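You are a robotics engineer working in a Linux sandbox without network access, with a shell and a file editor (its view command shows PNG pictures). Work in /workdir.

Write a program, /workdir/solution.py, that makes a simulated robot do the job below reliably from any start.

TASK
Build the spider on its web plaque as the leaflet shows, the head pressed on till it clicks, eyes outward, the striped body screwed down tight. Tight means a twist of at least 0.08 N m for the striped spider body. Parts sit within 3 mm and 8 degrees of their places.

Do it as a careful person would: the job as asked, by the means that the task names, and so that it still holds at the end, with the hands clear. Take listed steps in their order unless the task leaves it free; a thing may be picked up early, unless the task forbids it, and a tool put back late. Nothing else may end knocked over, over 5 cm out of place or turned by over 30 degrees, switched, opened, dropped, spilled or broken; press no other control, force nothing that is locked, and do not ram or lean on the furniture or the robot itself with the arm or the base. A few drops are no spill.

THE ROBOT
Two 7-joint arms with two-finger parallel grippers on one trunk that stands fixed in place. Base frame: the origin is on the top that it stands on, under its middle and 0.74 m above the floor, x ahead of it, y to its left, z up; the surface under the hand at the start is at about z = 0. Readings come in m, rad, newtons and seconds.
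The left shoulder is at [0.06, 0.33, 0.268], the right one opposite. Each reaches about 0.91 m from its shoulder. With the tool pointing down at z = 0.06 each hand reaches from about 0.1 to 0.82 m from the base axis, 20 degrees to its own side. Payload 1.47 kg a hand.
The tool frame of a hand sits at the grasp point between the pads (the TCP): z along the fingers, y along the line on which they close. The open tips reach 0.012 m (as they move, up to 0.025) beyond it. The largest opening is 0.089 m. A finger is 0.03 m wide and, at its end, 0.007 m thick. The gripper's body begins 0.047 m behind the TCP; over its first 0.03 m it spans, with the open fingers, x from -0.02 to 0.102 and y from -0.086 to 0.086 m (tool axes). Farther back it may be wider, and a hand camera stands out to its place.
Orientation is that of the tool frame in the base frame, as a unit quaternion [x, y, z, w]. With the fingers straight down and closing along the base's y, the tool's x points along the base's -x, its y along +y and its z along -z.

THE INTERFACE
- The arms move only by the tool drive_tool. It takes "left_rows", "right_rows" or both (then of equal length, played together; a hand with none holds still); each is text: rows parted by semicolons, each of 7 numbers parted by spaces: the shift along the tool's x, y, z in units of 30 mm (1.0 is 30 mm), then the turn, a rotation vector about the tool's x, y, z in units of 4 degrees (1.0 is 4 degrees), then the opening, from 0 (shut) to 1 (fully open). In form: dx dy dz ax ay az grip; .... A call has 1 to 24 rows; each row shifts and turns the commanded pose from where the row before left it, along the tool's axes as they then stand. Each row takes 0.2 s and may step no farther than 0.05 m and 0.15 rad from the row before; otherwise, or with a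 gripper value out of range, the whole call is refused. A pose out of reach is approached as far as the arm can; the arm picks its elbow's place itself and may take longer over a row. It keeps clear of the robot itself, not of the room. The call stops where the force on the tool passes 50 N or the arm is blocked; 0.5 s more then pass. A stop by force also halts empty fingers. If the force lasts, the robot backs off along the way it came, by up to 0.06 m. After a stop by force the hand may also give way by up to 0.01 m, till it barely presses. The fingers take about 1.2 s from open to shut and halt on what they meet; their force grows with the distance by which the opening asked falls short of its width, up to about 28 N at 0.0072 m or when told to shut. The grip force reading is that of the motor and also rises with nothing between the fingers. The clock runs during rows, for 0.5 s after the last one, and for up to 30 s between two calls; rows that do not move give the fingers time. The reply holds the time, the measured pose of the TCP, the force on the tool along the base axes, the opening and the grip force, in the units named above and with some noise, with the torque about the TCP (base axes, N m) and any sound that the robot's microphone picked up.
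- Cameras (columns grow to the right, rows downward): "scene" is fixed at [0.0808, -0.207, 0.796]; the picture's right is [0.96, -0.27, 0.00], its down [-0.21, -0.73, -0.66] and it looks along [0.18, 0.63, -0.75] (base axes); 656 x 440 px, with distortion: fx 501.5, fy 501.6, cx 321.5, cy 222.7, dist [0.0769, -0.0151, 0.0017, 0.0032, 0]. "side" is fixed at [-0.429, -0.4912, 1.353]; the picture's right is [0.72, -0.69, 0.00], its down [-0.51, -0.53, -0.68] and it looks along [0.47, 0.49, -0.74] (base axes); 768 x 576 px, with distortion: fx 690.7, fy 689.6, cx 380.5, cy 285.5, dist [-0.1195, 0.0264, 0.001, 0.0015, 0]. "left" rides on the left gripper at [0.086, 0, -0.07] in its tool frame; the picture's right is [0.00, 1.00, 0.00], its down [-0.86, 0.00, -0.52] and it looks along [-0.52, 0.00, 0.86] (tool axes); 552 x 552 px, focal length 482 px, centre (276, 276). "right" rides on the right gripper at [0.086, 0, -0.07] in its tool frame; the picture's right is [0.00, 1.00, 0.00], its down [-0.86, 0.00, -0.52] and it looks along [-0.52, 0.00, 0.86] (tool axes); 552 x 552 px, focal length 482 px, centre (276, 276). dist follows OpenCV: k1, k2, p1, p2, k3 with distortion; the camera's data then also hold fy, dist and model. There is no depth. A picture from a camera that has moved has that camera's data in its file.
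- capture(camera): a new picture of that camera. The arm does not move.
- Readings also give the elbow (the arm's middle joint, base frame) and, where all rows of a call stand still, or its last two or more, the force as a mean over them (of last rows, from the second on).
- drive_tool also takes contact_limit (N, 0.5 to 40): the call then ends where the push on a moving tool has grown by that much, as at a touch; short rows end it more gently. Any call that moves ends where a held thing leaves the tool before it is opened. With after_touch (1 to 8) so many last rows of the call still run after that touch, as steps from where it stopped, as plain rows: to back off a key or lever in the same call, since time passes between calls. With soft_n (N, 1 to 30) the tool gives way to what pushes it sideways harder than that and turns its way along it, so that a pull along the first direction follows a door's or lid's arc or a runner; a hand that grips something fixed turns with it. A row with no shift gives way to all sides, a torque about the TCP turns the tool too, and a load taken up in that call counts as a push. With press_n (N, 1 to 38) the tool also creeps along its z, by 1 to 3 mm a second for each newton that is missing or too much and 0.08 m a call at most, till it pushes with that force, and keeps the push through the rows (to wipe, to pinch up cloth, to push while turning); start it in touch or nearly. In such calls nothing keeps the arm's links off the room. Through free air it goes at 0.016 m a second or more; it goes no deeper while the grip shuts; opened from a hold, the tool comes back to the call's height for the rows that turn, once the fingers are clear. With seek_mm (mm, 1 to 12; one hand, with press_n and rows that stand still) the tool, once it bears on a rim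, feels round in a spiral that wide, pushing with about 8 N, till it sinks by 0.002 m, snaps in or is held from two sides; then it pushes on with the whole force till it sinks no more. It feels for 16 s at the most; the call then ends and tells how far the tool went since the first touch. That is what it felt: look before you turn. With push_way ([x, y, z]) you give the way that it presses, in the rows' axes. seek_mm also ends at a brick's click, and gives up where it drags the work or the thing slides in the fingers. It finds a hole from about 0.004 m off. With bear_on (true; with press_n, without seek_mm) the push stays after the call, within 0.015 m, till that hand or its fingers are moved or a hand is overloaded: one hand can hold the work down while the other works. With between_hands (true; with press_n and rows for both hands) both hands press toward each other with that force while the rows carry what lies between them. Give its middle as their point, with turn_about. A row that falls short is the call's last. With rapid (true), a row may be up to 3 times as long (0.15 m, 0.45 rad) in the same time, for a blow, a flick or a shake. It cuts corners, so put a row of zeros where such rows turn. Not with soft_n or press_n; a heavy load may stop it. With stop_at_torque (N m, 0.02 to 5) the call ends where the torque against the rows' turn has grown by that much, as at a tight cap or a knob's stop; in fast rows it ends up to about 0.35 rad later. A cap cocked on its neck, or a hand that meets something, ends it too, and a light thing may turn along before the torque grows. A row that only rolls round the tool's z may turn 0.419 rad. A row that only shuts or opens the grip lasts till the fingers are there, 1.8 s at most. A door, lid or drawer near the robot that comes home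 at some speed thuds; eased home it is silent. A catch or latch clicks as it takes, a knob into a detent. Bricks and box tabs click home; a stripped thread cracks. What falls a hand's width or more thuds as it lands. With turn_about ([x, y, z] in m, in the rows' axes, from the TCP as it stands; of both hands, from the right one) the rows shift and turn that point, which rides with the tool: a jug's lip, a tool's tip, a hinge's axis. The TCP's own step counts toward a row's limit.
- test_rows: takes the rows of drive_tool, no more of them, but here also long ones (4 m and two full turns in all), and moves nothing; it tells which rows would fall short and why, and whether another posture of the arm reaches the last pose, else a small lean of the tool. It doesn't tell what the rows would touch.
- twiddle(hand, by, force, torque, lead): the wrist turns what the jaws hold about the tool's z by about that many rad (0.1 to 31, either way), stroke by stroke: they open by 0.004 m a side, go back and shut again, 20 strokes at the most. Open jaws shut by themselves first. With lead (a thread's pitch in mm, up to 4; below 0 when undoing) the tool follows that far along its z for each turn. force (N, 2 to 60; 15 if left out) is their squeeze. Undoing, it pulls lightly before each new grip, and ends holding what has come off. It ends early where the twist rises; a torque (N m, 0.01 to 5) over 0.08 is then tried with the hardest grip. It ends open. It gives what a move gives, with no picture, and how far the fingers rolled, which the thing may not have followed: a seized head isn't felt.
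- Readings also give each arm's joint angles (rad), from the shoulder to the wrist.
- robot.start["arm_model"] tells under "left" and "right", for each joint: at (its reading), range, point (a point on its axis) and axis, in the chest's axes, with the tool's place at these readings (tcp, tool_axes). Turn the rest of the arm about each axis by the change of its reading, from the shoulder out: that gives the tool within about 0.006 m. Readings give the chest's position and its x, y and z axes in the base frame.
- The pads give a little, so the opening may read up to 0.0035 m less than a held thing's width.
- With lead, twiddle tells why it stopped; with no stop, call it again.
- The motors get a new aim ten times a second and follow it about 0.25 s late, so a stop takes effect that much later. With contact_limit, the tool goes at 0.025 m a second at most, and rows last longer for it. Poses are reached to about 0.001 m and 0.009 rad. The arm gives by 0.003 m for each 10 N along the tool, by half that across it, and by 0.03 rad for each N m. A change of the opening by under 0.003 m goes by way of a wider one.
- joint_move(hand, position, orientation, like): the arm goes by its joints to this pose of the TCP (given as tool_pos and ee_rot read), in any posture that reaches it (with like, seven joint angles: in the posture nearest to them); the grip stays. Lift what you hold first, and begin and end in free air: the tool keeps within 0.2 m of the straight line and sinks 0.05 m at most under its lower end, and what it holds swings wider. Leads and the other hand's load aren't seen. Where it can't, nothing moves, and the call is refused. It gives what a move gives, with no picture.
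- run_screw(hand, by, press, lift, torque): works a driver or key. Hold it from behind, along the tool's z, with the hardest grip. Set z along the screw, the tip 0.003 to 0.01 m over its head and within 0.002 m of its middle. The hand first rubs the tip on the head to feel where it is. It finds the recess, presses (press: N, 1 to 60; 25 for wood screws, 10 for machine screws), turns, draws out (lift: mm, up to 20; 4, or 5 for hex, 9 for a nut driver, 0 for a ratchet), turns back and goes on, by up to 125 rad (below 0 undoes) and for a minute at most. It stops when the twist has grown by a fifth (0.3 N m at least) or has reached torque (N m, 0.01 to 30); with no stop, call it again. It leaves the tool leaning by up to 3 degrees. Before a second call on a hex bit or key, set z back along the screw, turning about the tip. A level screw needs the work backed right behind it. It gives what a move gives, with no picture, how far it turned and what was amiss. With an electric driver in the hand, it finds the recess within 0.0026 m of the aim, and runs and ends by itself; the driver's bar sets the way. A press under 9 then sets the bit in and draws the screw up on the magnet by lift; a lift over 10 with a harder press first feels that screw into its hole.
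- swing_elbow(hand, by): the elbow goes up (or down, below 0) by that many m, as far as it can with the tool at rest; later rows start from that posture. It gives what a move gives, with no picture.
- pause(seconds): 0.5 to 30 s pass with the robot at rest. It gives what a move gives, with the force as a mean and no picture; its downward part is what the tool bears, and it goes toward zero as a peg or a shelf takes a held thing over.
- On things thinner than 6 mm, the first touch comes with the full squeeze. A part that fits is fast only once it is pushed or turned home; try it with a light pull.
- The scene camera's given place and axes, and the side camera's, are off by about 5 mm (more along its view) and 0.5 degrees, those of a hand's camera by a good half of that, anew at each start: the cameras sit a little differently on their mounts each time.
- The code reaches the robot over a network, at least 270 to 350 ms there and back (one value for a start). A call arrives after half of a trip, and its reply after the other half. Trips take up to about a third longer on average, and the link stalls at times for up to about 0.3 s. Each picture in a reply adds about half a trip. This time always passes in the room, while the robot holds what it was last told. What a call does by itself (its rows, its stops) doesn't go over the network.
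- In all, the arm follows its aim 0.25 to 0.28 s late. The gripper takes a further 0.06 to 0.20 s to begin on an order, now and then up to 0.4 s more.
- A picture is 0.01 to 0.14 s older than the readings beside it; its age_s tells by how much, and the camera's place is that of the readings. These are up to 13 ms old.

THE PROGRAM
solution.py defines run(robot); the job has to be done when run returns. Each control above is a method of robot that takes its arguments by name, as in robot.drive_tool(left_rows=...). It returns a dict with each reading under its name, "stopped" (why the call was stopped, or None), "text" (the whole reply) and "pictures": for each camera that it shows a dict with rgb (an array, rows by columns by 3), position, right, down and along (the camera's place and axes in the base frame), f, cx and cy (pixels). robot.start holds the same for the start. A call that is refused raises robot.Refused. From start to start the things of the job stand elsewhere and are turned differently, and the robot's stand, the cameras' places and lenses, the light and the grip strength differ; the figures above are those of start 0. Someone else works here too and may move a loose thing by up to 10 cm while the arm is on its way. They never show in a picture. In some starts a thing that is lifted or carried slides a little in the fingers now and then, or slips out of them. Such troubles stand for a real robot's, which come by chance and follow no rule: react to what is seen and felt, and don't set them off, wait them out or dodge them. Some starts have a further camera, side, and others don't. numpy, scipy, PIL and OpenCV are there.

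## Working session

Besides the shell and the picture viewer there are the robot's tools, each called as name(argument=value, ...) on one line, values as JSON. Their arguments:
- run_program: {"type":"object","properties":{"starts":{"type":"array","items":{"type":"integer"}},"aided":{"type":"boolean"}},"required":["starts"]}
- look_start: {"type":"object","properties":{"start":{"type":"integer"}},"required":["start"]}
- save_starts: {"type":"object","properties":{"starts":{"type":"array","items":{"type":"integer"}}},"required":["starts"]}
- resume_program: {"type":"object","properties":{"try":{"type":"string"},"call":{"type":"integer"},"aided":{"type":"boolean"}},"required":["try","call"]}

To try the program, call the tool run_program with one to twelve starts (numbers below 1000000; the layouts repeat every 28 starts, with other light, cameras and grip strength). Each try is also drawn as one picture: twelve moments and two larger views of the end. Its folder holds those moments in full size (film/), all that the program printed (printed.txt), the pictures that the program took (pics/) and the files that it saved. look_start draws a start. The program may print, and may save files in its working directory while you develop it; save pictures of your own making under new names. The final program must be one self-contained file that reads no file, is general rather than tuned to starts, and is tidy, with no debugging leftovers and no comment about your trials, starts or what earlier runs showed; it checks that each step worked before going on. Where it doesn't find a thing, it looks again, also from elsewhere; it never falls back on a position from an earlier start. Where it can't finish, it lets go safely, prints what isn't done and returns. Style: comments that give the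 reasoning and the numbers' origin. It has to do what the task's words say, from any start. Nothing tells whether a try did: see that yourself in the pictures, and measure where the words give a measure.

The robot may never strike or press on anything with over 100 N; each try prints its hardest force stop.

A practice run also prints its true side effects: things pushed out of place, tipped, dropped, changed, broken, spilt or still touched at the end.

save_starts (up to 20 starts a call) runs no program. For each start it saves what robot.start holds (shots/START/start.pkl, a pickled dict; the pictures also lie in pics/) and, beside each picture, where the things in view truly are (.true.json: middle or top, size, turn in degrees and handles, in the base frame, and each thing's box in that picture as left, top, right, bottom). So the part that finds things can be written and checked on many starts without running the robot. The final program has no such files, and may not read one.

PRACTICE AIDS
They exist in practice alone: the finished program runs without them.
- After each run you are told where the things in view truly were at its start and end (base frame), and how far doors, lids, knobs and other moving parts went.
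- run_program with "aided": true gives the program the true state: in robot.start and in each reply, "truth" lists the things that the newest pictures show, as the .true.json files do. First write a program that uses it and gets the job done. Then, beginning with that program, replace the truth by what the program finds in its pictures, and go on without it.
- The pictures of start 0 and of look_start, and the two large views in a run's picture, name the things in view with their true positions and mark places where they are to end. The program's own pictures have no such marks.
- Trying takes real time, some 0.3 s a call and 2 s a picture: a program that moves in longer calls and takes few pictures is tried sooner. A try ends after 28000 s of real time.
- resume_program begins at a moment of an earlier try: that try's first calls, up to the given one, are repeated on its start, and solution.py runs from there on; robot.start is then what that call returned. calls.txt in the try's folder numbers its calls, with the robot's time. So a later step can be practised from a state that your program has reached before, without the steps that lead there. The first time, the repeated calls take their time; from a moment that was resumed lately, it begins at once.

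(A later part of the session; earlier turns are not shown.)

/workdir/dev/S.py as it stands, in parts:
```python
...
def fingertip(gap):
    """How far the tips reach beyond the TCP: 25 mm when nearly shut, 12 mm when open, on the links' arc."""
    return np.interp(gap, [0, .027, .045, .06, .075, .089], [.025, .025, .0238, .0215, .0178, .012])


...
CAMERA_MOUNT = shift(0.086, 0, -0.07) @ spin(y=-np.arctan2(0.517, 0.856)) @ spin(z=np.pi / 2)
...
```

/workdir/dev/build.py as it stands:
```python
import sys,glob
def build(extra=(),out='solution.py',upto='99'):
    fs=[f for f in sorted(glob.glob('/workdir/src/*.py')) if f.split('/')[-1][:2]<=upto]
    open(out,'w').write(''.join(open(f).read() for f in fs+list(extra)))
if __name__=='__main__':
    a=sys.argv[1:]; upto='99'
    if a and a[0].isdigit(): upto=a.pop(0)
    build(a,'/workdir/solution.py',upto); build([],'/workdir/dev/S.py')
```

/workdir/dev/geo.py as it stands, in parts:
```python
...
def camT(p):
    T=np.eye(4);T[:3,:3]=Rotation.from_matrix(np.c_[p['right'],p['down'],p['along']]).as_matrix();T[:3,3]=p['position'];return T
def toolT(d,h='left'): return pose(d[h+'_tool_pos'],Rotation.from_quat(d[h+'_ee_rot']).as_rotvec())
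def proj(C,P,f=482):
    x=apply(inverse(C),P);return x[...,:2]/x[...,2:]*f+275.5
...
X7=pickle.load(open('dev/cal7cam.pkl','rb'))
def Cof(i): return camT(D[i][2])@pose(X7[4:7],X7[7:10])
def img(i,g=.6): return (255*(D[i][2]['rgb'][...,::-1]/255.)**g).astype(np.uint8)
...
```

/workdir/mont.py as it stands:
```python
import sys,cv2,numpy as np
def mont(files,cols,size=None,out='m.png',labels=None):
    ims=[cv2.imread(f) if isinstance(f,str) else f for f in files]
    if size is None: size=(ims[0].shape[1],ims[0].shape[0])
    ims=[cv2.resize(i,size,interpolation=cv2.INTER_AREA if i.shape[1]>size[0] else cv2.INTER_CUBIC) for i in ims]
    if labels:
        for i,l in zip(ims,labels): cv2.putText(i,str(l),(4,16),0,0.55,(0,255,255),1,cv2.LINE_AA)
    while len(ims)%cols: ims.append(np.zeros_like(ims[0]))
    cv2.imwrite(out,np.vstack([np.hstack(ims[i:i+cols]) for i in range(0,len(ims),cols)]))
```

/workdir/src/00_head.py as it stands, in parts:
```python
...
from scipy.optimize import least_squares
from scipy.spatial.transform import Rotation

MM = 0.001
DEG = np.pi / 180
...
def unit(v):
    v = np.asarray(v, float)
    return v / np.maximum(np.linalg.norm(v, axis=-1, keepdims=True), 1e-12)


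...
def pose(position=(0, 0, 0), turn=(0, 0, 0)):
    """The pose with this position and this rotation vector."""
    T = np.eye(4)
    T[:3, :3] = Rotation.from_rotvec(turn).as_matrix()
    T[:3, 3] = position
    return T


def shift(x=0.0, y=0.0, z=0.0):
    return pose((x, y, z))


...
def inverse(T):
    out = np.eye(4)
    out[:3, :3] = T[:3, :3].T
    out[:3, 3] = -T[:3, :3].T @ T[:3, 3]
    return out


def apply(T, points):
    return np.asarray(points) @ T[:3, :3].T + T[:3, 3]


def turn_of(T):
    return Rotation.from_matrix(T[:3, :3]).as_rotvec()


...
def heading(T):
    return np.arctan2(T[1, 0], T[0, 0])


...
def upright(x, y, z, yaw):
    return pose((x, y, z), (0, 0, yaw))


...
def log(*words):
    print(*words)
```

View /workdir/start0/pics/000_scene.png

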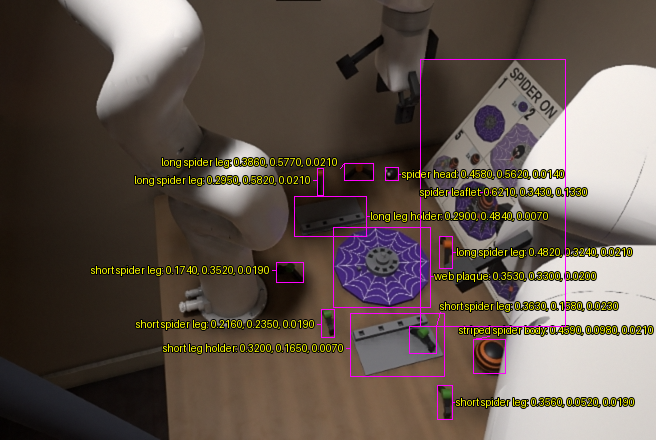

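```bash
cd /workdir && cat > dev/v1.py <<'E'
from geo import *
mont([img(i) for i in (0,1,4,11,12,14,20,22,30,32,35,37)],4,(400,400),'pics/v1.png',labels=(0,1,4,11,12,14,20,22,30,32,35,37))
E
PYTHONPATH=dev python3 dev/v1.py; cat dev/geo2.py dev/geo4.py
```

```text
from geo import *
m=np.load('dev/web.npy')[...,1]
ts=np.arange(-12,12.1,2)
for r0,lo,hi in ((1,44,58),(2,61,77),(3,77,96)):
    out=[]
    for t in ts:
        rs=np.arange(lo,hi,.05);v=[]
        for k in range(1,12):
            a=(30*k+t)*DEG;v.append(samp(m,np.c_[499.5+rs*5*np.cos(a),499.5-rs*5*np.sin(a)]))
        v=ndimage.gaussian_filter1d(np.mean(v,0),8);out.append(rs[v.argmax()])
    print(np.array(out),np.array(out)/out[6])
V=[(r,p) for t,r,p in D if t=='plaque']
def model(g):
    P=[];Tn=[]
    for k in range(12):
        x=(15+30*k)*DEG
        for r in np.arange(.042,.092,.003):P.append([r*np.cos(x),r*np.sin(x),0]);Tn.append([np.cos(x),np.sin(x),0])
        for R in g[:3]:
            for t in np.arange(-11,11.1,2.):
                f=lambda t:R*(1-g[3]*np.cos(t*6*DEG))*np.array([np.cos((30*k+t)*DEG),np.sin((30*k+t)*DEG),0])
                P.append(f(t));Tn.append(unit(f(t+.1)-f(t)))
    return np.array(P),np.array(Tn)
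for mode in ('tool','cam'):
  Cs=[camT(p) if mode=='cam' else toolT(r)@CAMERA_MOUNT for r,p in V]
  x=np.r_[pickle.load(open('dev/cal7.pkl','rb')),.0565,.075,.094,.16,1]
  for w in (8,4,3,3):
    obs=[];P,Tn=model(x[10:])
    for C,(r,p) in zip(Cs,V):
        C2=C@pose(x[4:7],x[7:10]);W=upright(*x[:4]);uv=proj(C2,apply(W,P));t=unit(proj(C2,apply(W,P+Tn*1e-4))-uv);n=np.c_[-t[:,1],t[:,0]]
        s=np.arange(-w-3,w+3.01,.25);g=np.log(p['rgb'][...,1]+8.);g=cv2.GaussianBlur(g,(0,0),1.0)
        pr=samp(g,uv[:,None]+s[None,:,None]*n[:,None]);rid=pr[:,12:-12]-np.maximum(pr[:,:-24],pr[:,24:]);k=rid.argmax(1);ok=(rid.max(1)>.2)&(uv.min(1)>5)&(uv.max(1)<546)
        wt=np.maximum(rid-.5*rid.max(1,keepdims=True),0)+1e-9;d=(wt*s[12:-12]).sum(1)/wt.sum(1);obs.append((ok,(uv+d[:,None]*n)[ok],n[ok]))
    def res(x,cat=True):
        P,_=model(x[10:])
        o=[np.sum((proj(C@pose(x[4:7],x[7:10]),apply(upright(*x[:4]),P[ok]),482)-q)*n,1) for C,(ok,q,n) in zip(Cs,obs)]
        return np.concatenate(o) if cat else o
    x=least_squares(res,x,loss='soft_l1',f_scale=.5,x_scale=1e-3,max_nfev=15).x
  print(mode,x[:3]*1000,x[3]/DEG,x[4:7]*1000,x[7:10]/DEG,x[10:14]*1000,[round(float(np.median(abs(o))),2) for o in res(x,False)])
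  P,_=model(x[10:]);ee=[]
  for C,(ok,q,n),(r,p) in zip(Cs,obs,V):
      y=least_squares(lambda y:np.sum((proj(C@pose(x[4:7],x[7:10]),apply(upright(*(x[:4]+y)),P[ok]))-q)*n,1),np.zeros(4),loss='soft_l1',f_scale=.5,x_scale=1e-3)
      ee.append(np.r_[y.x[:3]*1000,y.x[3]/DEG,np.median(abs(y.fun)),(camT(p)@inverse(CAMERA_MOUNT)-toolT(r))[:3,3]*1000])
  print(np.array(ee))
  pickle.dump(x,open(f'dev/cal7{mode}.pkl','wb'))
from geo import *
W=upright(X7[0],X7[1],0,X7[3])
# sockets: edge fit
def sock(g):
    P=[];N=[]
    for a in (42,78,114,150):
      for s in (1,-1):
        T=spin(z=s*a*DEG)@shift(g[0],0,g[2])
        for k in range(4):
            for t in (-.002,0,.002):
                U=T@spin(z=k*np.pi/2);P.append(apply(U,[g[1]/2,t,0]));N.append(U[:3,0])
    return np.array(P),np.array(N)
g=np.array([.024,.0084,.02])
for it in range(3):
    obs=[];P,N=sock(g)
    for i in (0,2,3,4,5,7,8,9,11):
        C=Cof(i);uv=proj(C,apply(W,P));t=unit(proj(C,apply(W,P+np.cross(N,[0,0,1])*1e-4))-uv);n=np.c_[-t[:,1],t[:,0]];n*=np.sign(np.sum(n*(proj(C,apply(W,P+N*1e-4))-uv),1))[:,None]
        s=np.arange(-3,3.01,.1);G=cv2.GaussianBlur(D[i][2]['rgb'].mean(2).astype(np.float32),(0,0),.6)
        pr=np.gradient(ndimage.gaussian_filter1d(samp(G,uv[:,None]+s[None,:,None]*n[:,None]),5,axis=1),axis=1);ok=pr.max(1)>1.5
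        obs.append((C,ok,(uv+s[pr.argmax(1)][:,None]*n)[ok],n[ok]))
    r=least_squares(lambda g:np.concatenate([np.sum((proj(C,apply(W,sock(g)[0][ok]))-q)*n,1) for C,ok,q,n in obs]),g,loss='soft_l1',f_scale=.3,x_scale=1e-3);g=r.x
print(g*1000,np.median(abs(r.fun)))
a=[]
for i,c,yaw in ((13,[.482,.3245],-105),(22,[.356,.0525],77)):
    T=upright(*c,0,yaw*DEG);side=np.sign(apply(inverse(T),Cof(i)[:3,3])[1])
    a.append(grid(rect(img(i,.45),Cof(i),T@shift(0,side*.0035,.02),.04,.0001,(0,2)),.04,.0001,off=(0,.02)))
for i,c,yaw in ((32,[.458,.5625],-169),(36,[.459,.0985],0)):
    v=Cof(i)[:3,3]-np.r_[c,.02];T=upright(*c,0,np.arctan2(v[1],v[0])+np.pi/2)
    a.append(grid(rect(img(i,.45),Cof(i),T@shift(0,0,.02),.04,.0001,(0,2)),.04,.0001,off=(0,.02)))
mont([x[130:680] for x in a],2,None,'pics/m0.png')Traceback (most recent call last):
  File "/workdir/dev/v1.py", line 1, in <module>
    from geo import *
  File "/workdir/dev/geo.py", line 2, in <module>
    from S import *; import pickle,time
    ^^^^^^^^^^^^^^^
  File "/workdir/dev/S.py", line 5, in <module>
    import cv2
ModuleNotFoundError: No module named 'cv2'
```

View /workdir/pics/v1.png

```text
The path /workdir/pics/v1.png does not exist. Please provide a valid path.
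```

```bash
cd /workdir && echo $PYTHONPATH; python3 dev/v1.py
```

```text
(no output)
```

View /workdir/pics/v1.png

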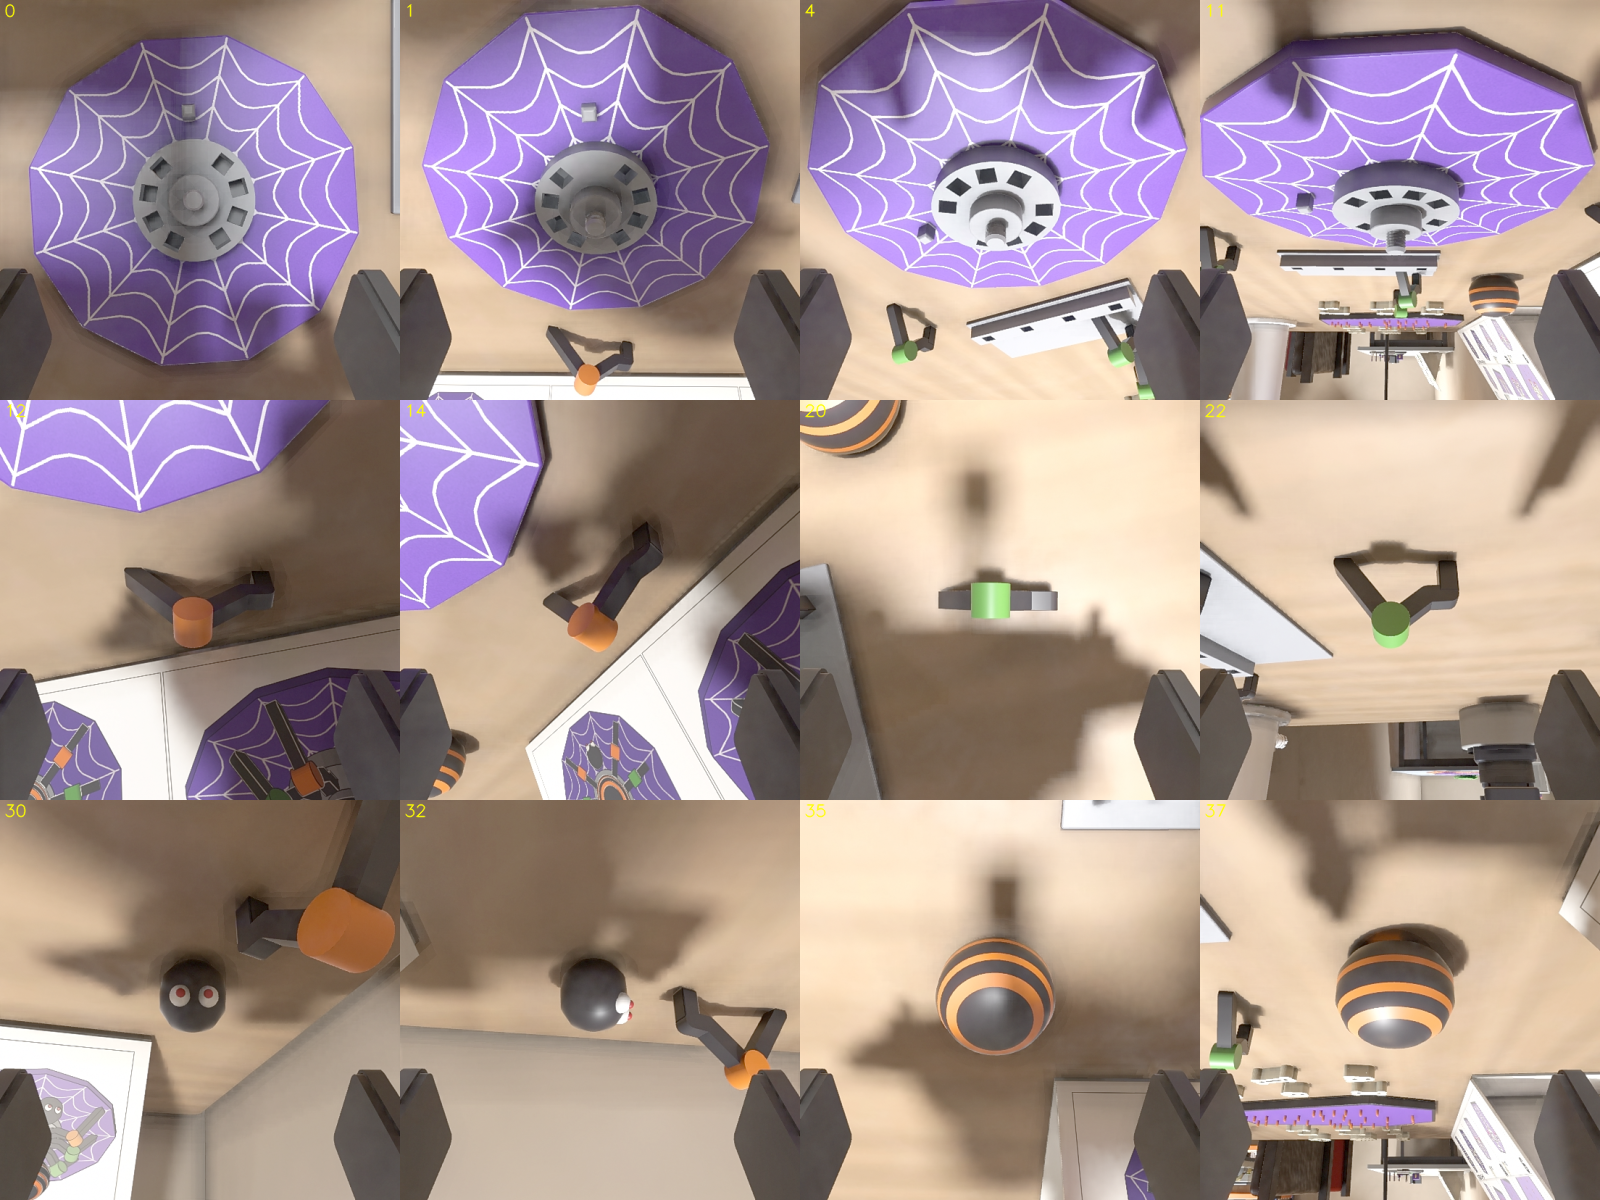

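```bash
cd /workdir && python3 -c "
from mont import *
mont([f'shots/{s}/pics/000_left.png' for s in range(28)],7,(230,230),'pics/v1.png',labels=range(28))"
```

```text
(no output)
```

View /workdir/pics/v1.png

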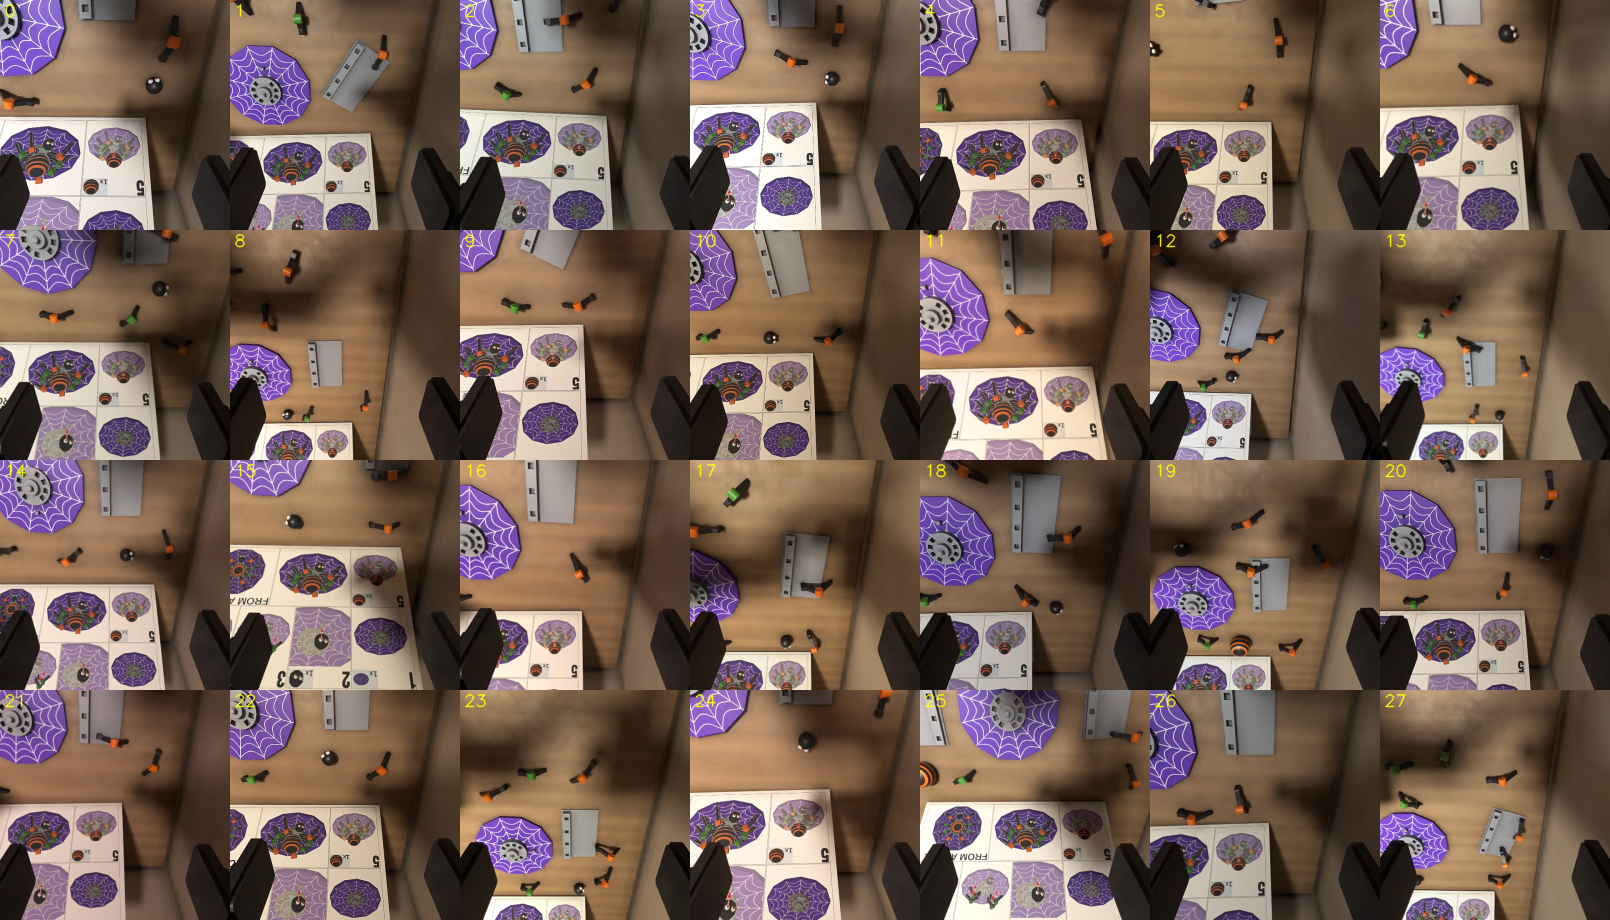

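```bash
cd /workdir && cat > dev/v1.py <<'E'
from geo import *
def crop(i,P,h=120,g=.4):
    u=proj(Cof(i),np.array(P));im=cv2.getRectSubPix(img(i,g),(2*h,2*h),tuple(map(float,u)));return im[::-1,::-1]
L=[.482,.324,.021];S_=[.356,.052,.019]
ids=[(13,L),(16,L),(18,L),(19,L),(21,S_),(22,S_),(23,S_),(24,S_),(27,S_),(28,S_),(29,S_),(25,S_)]
mont([crop(i,P,110) for i,P in ids],4,(400,400),'pics/v1.png',labels=[i for i,_ in ids])
E
python3 dev/v1.py
```

```text
(no output)
```

View /workdir/pics/v1.png

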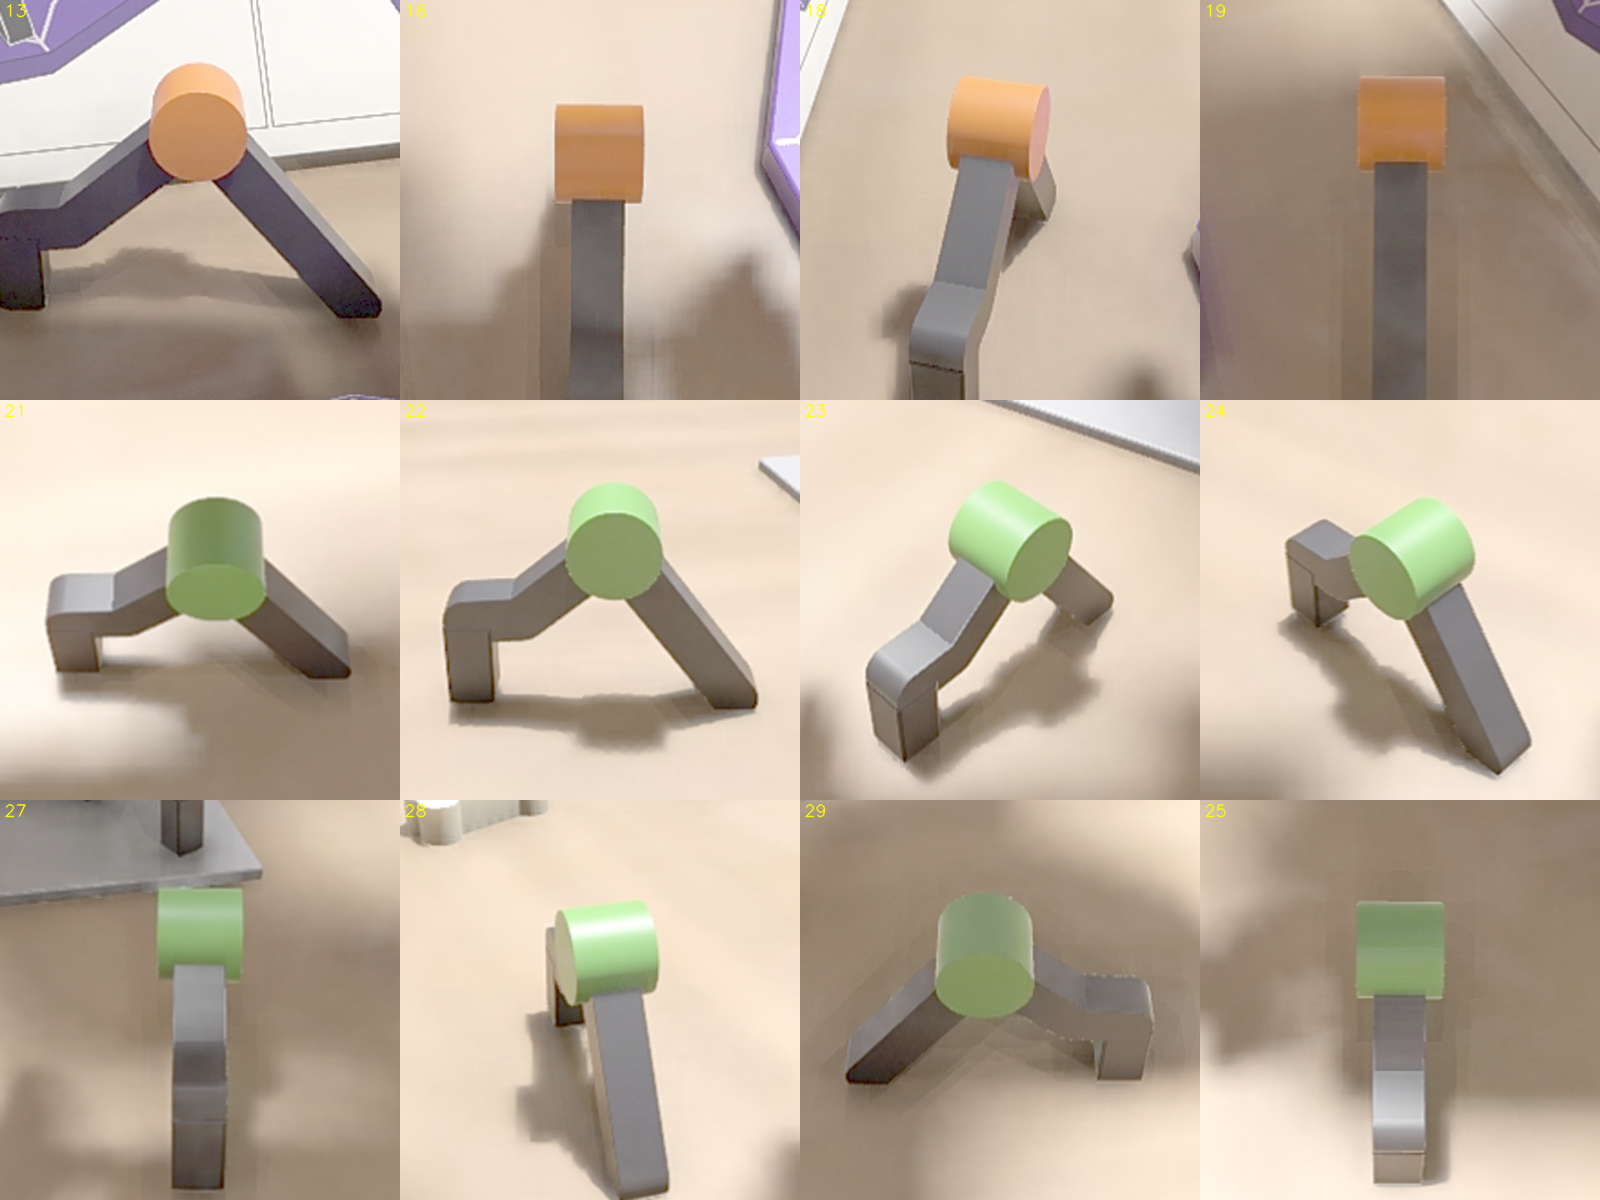

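```bash
cd /workdir && sed -i 's/^from scipy.spatial.transform import Rotation/from scipy.spatial import ConvexHull\nfrom scipy.spatial.transform import Rotation/' src/00_head.py && cat > src/30_fit.py <<'E'


# ---------------------------------------------------------------------------------------------------------------
# Pictures, and fitting known shapes to them
# ---------------------------------------------------------------------------------------------------------------

class Solid:
    """A convex piece of one colour."""

    def __init__(self, corners, colour):
        self.corners, self.colour = np.asarray(corners, float), colour
        self.planes = np.unique(ConvexHull(self.corners).equations.round(7), axis=0)

    def entry(self, eye, rays):
        """How far along each ray it is met; infinite where it is missed."""
        rate = rays @ self.planes[:, :3].T
        reach = -(self.planes[:, :3] @ eye + self.planes[:, 3]) / np.where(np.abs(rate) < 1e-12, 1e-12, rate)
        enter = np.where(rate < 0, reach, -np.inf).max(1)
        leave = np.where(rate >= 0, reach, np.inf).min(1)
        return np.where((enter < leave) & (enter > 0), enter, np.inf)


def prism(profile, low, high):
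    """Corners of an (x, z) profile drawn out along y."""
    return [(x, y, z) for x, z in profile for y in (low, high)]


def circle(x, y, radius, count=24):
    angles = np.arange(count) * 2 * np.pi / count
    return np.c_[x + radius * np.cos(angles), y + radius * np.sin(angles)]


def lathe(profile, count=36):
    """Corners of a (radius, z) profile turned about z."""
    return np.vstack([np.c_[circle(0, 0, r, count), np.full(count, z)] for r, z in profile])


class View:
    """One picture of a hand camera with its pose."""

    def __init__(self, picture, gap, correction=np.eye(4)):
        self.rgb = cv2.GaussianBlur(picture["rgb"].astype(np.float32), (0, 0), 0.6)
        self.focal, self.size = picture["f"], picture["rgb"].shape[0]
        self.centre = np.array([picture["cx"], picture["cy"]]) - 0.5      # pixel centres lie at whole numbers here
        axes = np.c_[picture["right"], picture["down"], picture["along"]]
        self.given = pose(picture["position"], Rotation.from_matrix(axes).as_rotvec())
        self.tool = self.given @ inverse(CAMERA_MOUNT)
        self.gap = gap
        self.correct(correction)

    def correct(self, correction):
        self.camera = self.given @ correction
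        self.eye = self.camera[:3, 3]
        tip, half = fingertip(self.gap), self.gap / 2
        self.free = np.ones((self.size, self.size), np.uint8)
        for side in (-1, 1):
            finger = [(x, side * (half + y), tip + z) for x in (-.016, .016)
                      for y, z in ((-.0003, .001), (.008, .001), (.014, -.012), (.016, -.05), (-.0003, -.05))]
            corners = self.project(apply(self.tool, finger)).astype(np.int32)
            cv2.fillConvexPoly(self.free, cv2.convexHull(corners), 0)

    def project(self, points, camera=None):
        local = apply(inverse(self.camera if camera is None else camera), points)
        return local[..., :2] / np.maximum(local[..., 2:], 1e-3) * self.focal + self.centre

    def rays(self, pixels):
        flat = (np.asarray(pixels, float) - self.centre) / self.focal
        return np.concatenate([flat, np.ones(flat.shape[:-1] + (1,))], -1) @ self.camera[:3, :3].T

    def on_level(self, pixels, z):
        rays = self.rays(pixels)
        return self.eye + rays * (z - self.eye[2]) / np.minimum(rays[..., 2:], -1e-3)

    def shows(self, pixels, border=4):
        """Whether these pixels lie in the picture and not behind the fingers."""
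        inside = np.all((pixels >= border) & (pixels < self.size - border), -1)
        at = np.clip(pixels, 0, self.size - 1).round().astype(int)
        return inside & (self.free[at[..., 1], at[..., 0]] > 0)

    def sample(self, pixels):
        flat = np.clip(pixels, 0, self.size - 1).reshape(-1, 2)
        values = [ndimage.map_coordinates(self.rgb[..., k], flat.T[::-1], order=1) for k in range(3)]
        return np.stack(values, -1).reshape(pixels.shape[:-1] + (3,))

    def across(self, pixels, normals, offsets):
        """Colours along each normal, averaged over 3 px sideways against the grain."""
        line = pixels[:, None] + offsets[None, :, None] * normals[:, None]
        sideways = (normals[:, ::-1] * [1, -1])[:, None]
        return np.mean([self.sample(line + k * sideways) for k in (-1, 0, 1)], 0)


def likeness(rgb, colour):
    """How much like this colour each pixel is.  Only ratios count, so that shadows and exposure matter little."""
    r, g, b = np.moveaxis(np.log(rgb + 6.0), -1, 0)
    return {"dark": lambda: -(r + g + b) / 3, "white": lambda: (g + b) / 2, "green": lambda: g - (2 * r + b) / 3,
            "orange": lambda: r - (g + b) / 2, "purple": lambda: b - g}[colour]()


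def best_offsets(score, offsets, reach):
    """For each row, where its peak lies (near ones are preferred) and how high it is."""
    peaks = (score[:, 1:-1] >= score[:, :-2]) & (score[:, 1:-1] > score[:, 2:]) & (np.abs(offsets[1:-1]) <= reach)
    best = (np.where(peaks, score[:, 1:-1], 0) * np.exp(-0.5 * (offsets[1:-1] / reach) ** 2)).argmax(1) + 1
    rows = np.arange(len(score))
    before, at, after = score[rows, best - 1], score[rows, best], score[rows, best + 1]
    fraction = np.clip(0.5 * (before - after) / np.minimum(before - 2 * at + after, -1e-9), -0.5, 0.5)
    return offsets[best] + fraction * (offsets[1] - offsets[0]), np.where(peaks[rows, best - 1], at, 0)


class Shape:
    """A thing made of convex solids.  It is matched by its outline and by the borders between its colours."""

    def __init__(self, solids, pivot):
        self.solids, self.pivot = solids, np.asarray(pivot, float)
        self.corners = np.vstack([s.corners for s in solids])

    def first_hit(self, view, T, pixels):
        """Which solid each pixel shows (-1 for none), and how far off."""
        eye, rays = apply(inverse(T), view.eye), view.rays(pixels) @ T[:3, :3]
        entry = np.array([s.entry(eye, rays) for s in self.solids])
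        return np.where(np.isfinite(entry.min(0)), entry.argmin(0), -1), entry.min(0)

    def outline(self, view, T, spacing=3.0):
        """Points of the thing that lie on a visible border, the border's outward normals, and the colours within."""
        points, normals, owner = [], [], []
        for k, solid in enumerate(self.solids):
            flat = view.project(apply(T, solid.corners))
            ring = cv2.convexHull(flat.astype(np.float32), returnPoints=False).ravel()
            ring = np.r_[ring, ring[0]]
            sides = np.diff(flat[ring], axis=0)
            run = np.r_[0, np.cumsum(np.linalg.norm(sides, axis=1))]
            at = np.arange(spacing / 2, run[-1], max(spacing, run[-1] / 150))
            points.append(np.stack([np.interp(at, run, c) for c in solid.corners[ring].T], 1))
            normals.append(unit(sides[np.searchsorted(run, at) - 1][:, ::-1] * [1, -1]))
            owner.append(np.full(len(at), k))
        points, normals, owner = np.vstack(points), np.vstack(normals), np.concatenate(owner)
        pixels = view.project(apply(T, points))
        colours = np.array([s.colour for s in self.solids] + [""])
        within, beyond = (self.first_hit(view, T, pixels + s * normals)[0] for s in (-0.7, 2.0))
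        keep = (colours[within] == colours[owner]) & (colours[beyond] != colours[owner])
        keep &= view.shows(pixels) & view.shows(pixels + 2 * normals)
        return points[keep], normals[keep], colours[owner][keep]

    def match(self, view, T, reach):
        """Outline points, their normals, how far along these the picture's edge lies, and how sure that is."""
        points, normals, colours = self.outline(view, T)
        offsets = np.arange(-reach - 3, reach + 3.01, 0.5)
        rgb = view.across(view.project(apply(T, points)), normals, offsets)
        step = np.zeros(rgb.shape[:2])
        for colour in set(colours):
            like = likeness(rgb[colours == colour], colour)
            step[colours == colour, 4:-4] = like[:, :-8] - like[:, 8:]
        # The steepest change marks the edge; the colours 2 px to either side say whether it can be this thing's.
        slope = np.linalg.norm(ndimage.gaussian_filter1d(rgb, 1.2, axis=1, order=1), axis=2)
        fits = ndimage.maximum_filter1d(np.clip(step / 0.25, 0, 1), 3, axis=1)
        level = ndimage.gaussian_filter1d(rgb.mean(2), 12, axis=1) + 15
        found, strength = best_offsets(slope / level * fits, offsets, reach)
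        return points, normals, found, np.clip(strength / 0.06, 0, 1) * (strength > 0.015)


def moved(T, pivot, change):
    """T shifted and turned about a pivot, in its own axes."""
    return T @ shift(*pivot) @ pose(change[:3], change[3:]) @ shift(*-pivot)


def change_between(A, B, pivot):
    D = shift(*-pivot) @ inverse(A) @ B @ shift(*pivot)
    return np.r_[D[:3, 3], turn_of(D)]


def matches(shape, view, T, reach, blockers=()):
    """shape.match without the points that other things hide.  Gives points, normals, target pixels and weights."""
    points, normals, found, weight = shape.match(view, T, reach)
    pixels = view.project(apply(T, points))
    depth = apply(inverse(view.camera) @ T, points)[:, 2]
    keep = np.ones(len(points), bool)
    for other, place in blockers:
        for s in (-2, 2):
            keep &= other.first_hit(view, place, pixels + s * normals)[1] > depth + 0.03
    return points[keep], normals[keep], (pixels + found[:, None] * normals)[keep], weight[keep]


def fit(shape, views, T, spread, reaches=(6, 4, 2.5, 2), prior=None, blockers=()):
    """Move T till the shape's marks lie on those in the pictures.

    `spread` tells how far the thing is expected to be from `prior`, along and about its own axes.  Returns the pose
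    and the share of the marks that were found within a pixel.
    """
    prior = T if prior is None else prior
    for reach in reaches:
        found = [(view,) + matches(shape, view, T, reach, blockers) for view in views]
        weight = np.concatenate([f[4] for f in found])
        if len(weight) < 12:
            return T, 0.0

        def misses(place):
            return np.concatenate([np.sum((v.project(apply(place, p)) - at) * n, 1) for v, p, n, at, _ in found])

        for _ in range(3):
            miss = misses(T)
            J = np.stack([misses(moved(T, shape.pivot, 1e-5 * e)) - miss for e in np.eye(6)], 1) / 1e-5
            # Neighbouring marks err alike, so each counts as if it were good to 1.5 px only.
            w = weight / (1 + (miss / (0.3 * reach)) ** 2) / 1.5 ** 2
            stiff = 1 / np.square(spread)
            step = np.linalg.solve(J.T @ (J * w[:, None]) + np.diag(stiff),
                                   -J.T @ (w * miss) - stiff * change_between(prior, T, shape.pivot))
            T = moved(T, shape.pivot, step)
    return T, float(np.mean((np.abs(misses(T)) < 1.0) * np.minimum(2 * weight, 1)))
E
python3 dev/build.py; cat >> dev/geo.py <<'E'
CORR7=pose(X7[4:7],X7[7:10])
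def V(i): return View(D[i][2],D[i][1]['left_finger_gap'],CORR7)
def draw(view,items,half=None,centre=None,scale=2,g=.5,reach=2):
    im=(255*(np.clip(view.rgb[...,::-1],0,255)/255.)**g).astype(np.uint8)
    im=cv2.resize(im,None,fx=scale,fy=scale,interpolation=cv2.INTER_CUBIC)
    for sh,T in items:
        p,n,at,w=matches(sh,view,T,reach);uv=view.project(apply(T,p));d=np.abs(np.sum((uv-at)*n,1))
        for u,dd,ww in zip(uv,d,w): cv2.circle(im,tuple(np.round(((u+.5)*scale-.5)*8).astype(int)),8,(0,255,0) if dd<1 and ww>0 else (0,0,255),-1,cv2.LINE_AA,3)
    if half:
        c=view.project(apply(items[0][1],items[0][0].corners.mean(0)) if centre is None else centre)
        im=cv2.getRectSubPix(im,(2*half*scale,2*half*scale),tuple(map(float,c*scale)))
    return im[::-1,::-1]
def bundle(make,g,T,views,free=(0,1,5),its=(5,3,2,2),sig=.0003):
    """fit shape parameters g (mm), pose, and a small shift per view, by finite differences of the silhouette support"""
    g=np.array(g,float);off=np.zeros((len(views),3))
    for reach in its:
        sh=make(g);obs=[]
        for v,o in zip(views,off):
            Tv=shift(*o)@T;p,n,at,w=matches(sh,v,Tv,reach)
            # tie each point to its two nearest collinear corners
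            idx=[];cs=sh.corners;uvc=v.project(apply(Tv,cs));E=[];b=0
            for s in sh.solids:
                r=cv2.convexHull(uvc[b:b+len(s.corners)].astype(np.float32),returnPoints=False).ravel()+b;E+=list(zip(r,np.roll(r,-1)));b+=len(s.corners)
            E=np.array(E);A,B=cs[E[:,0]],cs[E[:,1]];t=np.clip(np.einsum('nej,ej->ne',p[:,None]-A,B-A)/np.maximum(np.sum((B-A)**2,1),1e-14),0,1)
            k=np.linalg.norm(A+t[...,None]*(B-A)-p[:,None],axis=2).argmin(1);obs.append((E[k],t[np.arange(len(k)),k][:,None],n,at,w))
        c0=sh.corners;dC=np.array([make(g+.01*e).corners-c0 for e in np.eye(len(g))])/.01
        def res(x):
            cs=c0+np.tensordot(x[:len(g)],dC,1);ch=np.zeros(6);ch[list(free)]=x[len(g):len(g)+len(free)]*1e-3;o=x[len(g)+len(free):-1].reshape(-1,3)*1e-3
            return np.concatenate([np.sqrt(w)*(np.sum((v.project(apply(shift(*oo)@T@pose(ch[:3],ch[3:]),cs[e[:,0]]*(1-t)+cs[e[:,1]]*t))-at)*n,1)+x[-1]) for v,oo,(e,t,n,at,w) in zip(views,o,obs)]+[o.ravel()/sig,x[:len(g)]*.3])
        r=least_squares(res,np.r_[np.zeros(len(g)+len(free)),off.ravel()*1e3,0],loss='soft_l1',f_scale=.3,max_nfev=12);x=r.x
        g=g+x[:len(g)];ch=np.zeros(6);ch[list(free)]=x[len(g):len(g)+len(free)]*1e-3;T=T@pose(ch[:3],ch[3:]);off=x[len(g)+len(free):-1].reshape(-1,3)*1e-3
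    print('g',g,'bias',x[-1].round(2),'med',np.median(abs(r.fun)).round(2),'T',T[:3,3]*1000,heading(T)/DEG,'off',np.abs(off).mean(0)*1000)
    return g,T,off
E
cat > dev/geo5.py <<'E'
from geo import *
def make(col):
  def f(g):
    p,h,a,kx,kz,fx,fz,t,w,kr,kw,pw=g*MM
    def bar(A,B):
        A,B=np.array(A),np.array(B);an=np.arctan2(*(B-A)[::-1])+np.linspace(-np.pi/2,np.pi/2,7);d=np.c_[np.cos(an),np.sin(an)]*t/2
        return np.vstack([B+d,A-d])
    d=unit([fx-kx,-kz]);n=np.array([-d[1],d[0]])*t/2;K=np.array([kx,kz]);F=np.array([fx,0])
    lo=F-n;lo=lo-d*lo[1]/d[1]; hi=F+n; hi2=hi+d*(fz-hi[1])/d[1]
    shin=[K+n,K-n,lo,hi2,hi2*[1,0]+[-.0007,0],hi2*[1,.5]+[.0003,0]]
    return Shape([Solid(prism([(x,z) for x in(-p/2,p/2) for z in (0,h)],-pw/2,pw/2),'dark'),Solid(prism(bar((0,h),(a,h)),-w/2,w/2),'dark'),Solid(prism(bar((a,h),K),-w/2,w/2),'dark'),
      Solid(prism(shin,-w/2,w/2),'dark'),Solid(prism(circle(kx,kz,kr),-kw/2,kw/2),col)],(kx,0,kz))
  return f
out=[]
for col,ids,c,yaw,g in (('orange',range(12,20),(.482,.3245),-105,[7.8,17,10,30,35,59,3,7.5,8,7.5,13,7.8]),('green',range(20,30),(.356,.0525),77,[7.8,17,9,24,30,45.5,3,7.5,8,7.5,13,7.8])):
    T=upright(*c,0,yaw*DEG)@shift(-.029 if col=='orange' else -.0225);vs=[V(i) for i in ids];g=np.array(g)
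    t0=time.time();T,q=fit(make(col)(g),vs,T,[.003,.003,1e-4,1e-3,1e-3,.1]);print(q,time.time()-t0)
    g,T,off=bundle(make(col),g,T,vs)
    out+=[draw(v,[(make(col)(g),shift(*o)@T)],135) for v,o in list(zip(vs,off))[1:4]]
mont(out,3,None,'pics/v1.png')
E
python3 dev/geo5.py
```

```text
0.6875599572462647 0.4628932476043701
g [ 7.57 16.32  8.79 30.29 34.27 59.25  2.52  8.03  8.23  7.65 13.2   8.19] bias -0.34 med 0.14 T [490.64 353.19   0.16] -105.79428768031808 off [0.18 0.47 0.4 ]
0.6478057302849952 0.6421360969543457
g [ 7.54 16.47  8.69 24.21 29.39 46.34  2.6   7.63  7.83  7.51 12.96  7.92] bias 0.16 med 0.18 T [350.77  30.85   0.05] 76.49134631465698 off [0.24 0.36 0.1 ]
```

View /workdir/pics/v1.png

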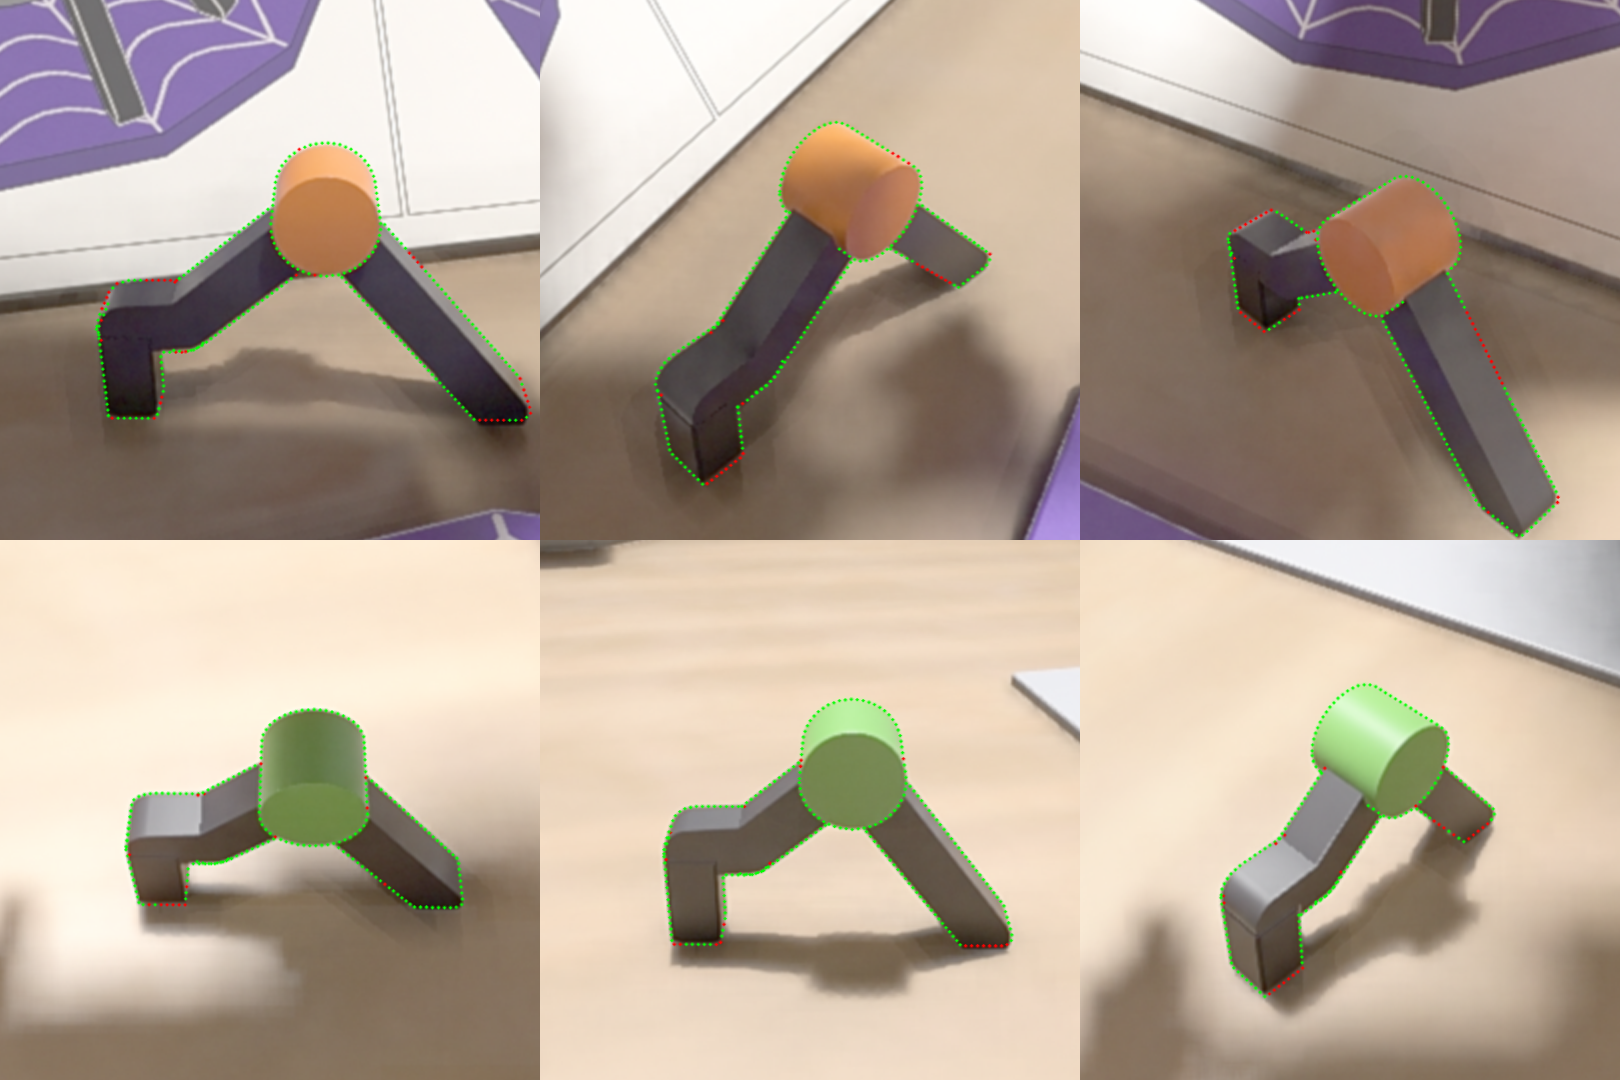

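```bash
cd /workdir && cat > dev/v1.py <<'E'
from geo import *
print(X7[:4]*1000)
def crop(i,P,h=120,g=.4):
    u=proj(Cof(i),np.array(P));im=cv2.getRectSubPix(img(i,g),(2*h,2*h),tuple(map(float,u)));return im[::-1,::-1]
H=[.458,.562,.014];B=[.459,.098,.021];W=upright(X7[0],X7[1],0,X7[3]);Pg=apply(W,[.0465,0,.012]);St=apply(W,[0,0,.03])
ids=[(30,H,60),(31,H,60),(32,H,60),(33,H,60),(34,H,60),(36,B,100),(37,B,100),(39,B,100),(11,Pg,22),(4,Pg,22),(1,Pg,22),(11,St,45)]
mont([crop(i,P,h) for i,P,h in ids],4,(380,380),'pics/v1.png',labels=[i for i,_,_ in ids])
E
python3 dev/v1.py
```

```text
[ 353.01  330.66    7.92 3205.4 ]
```

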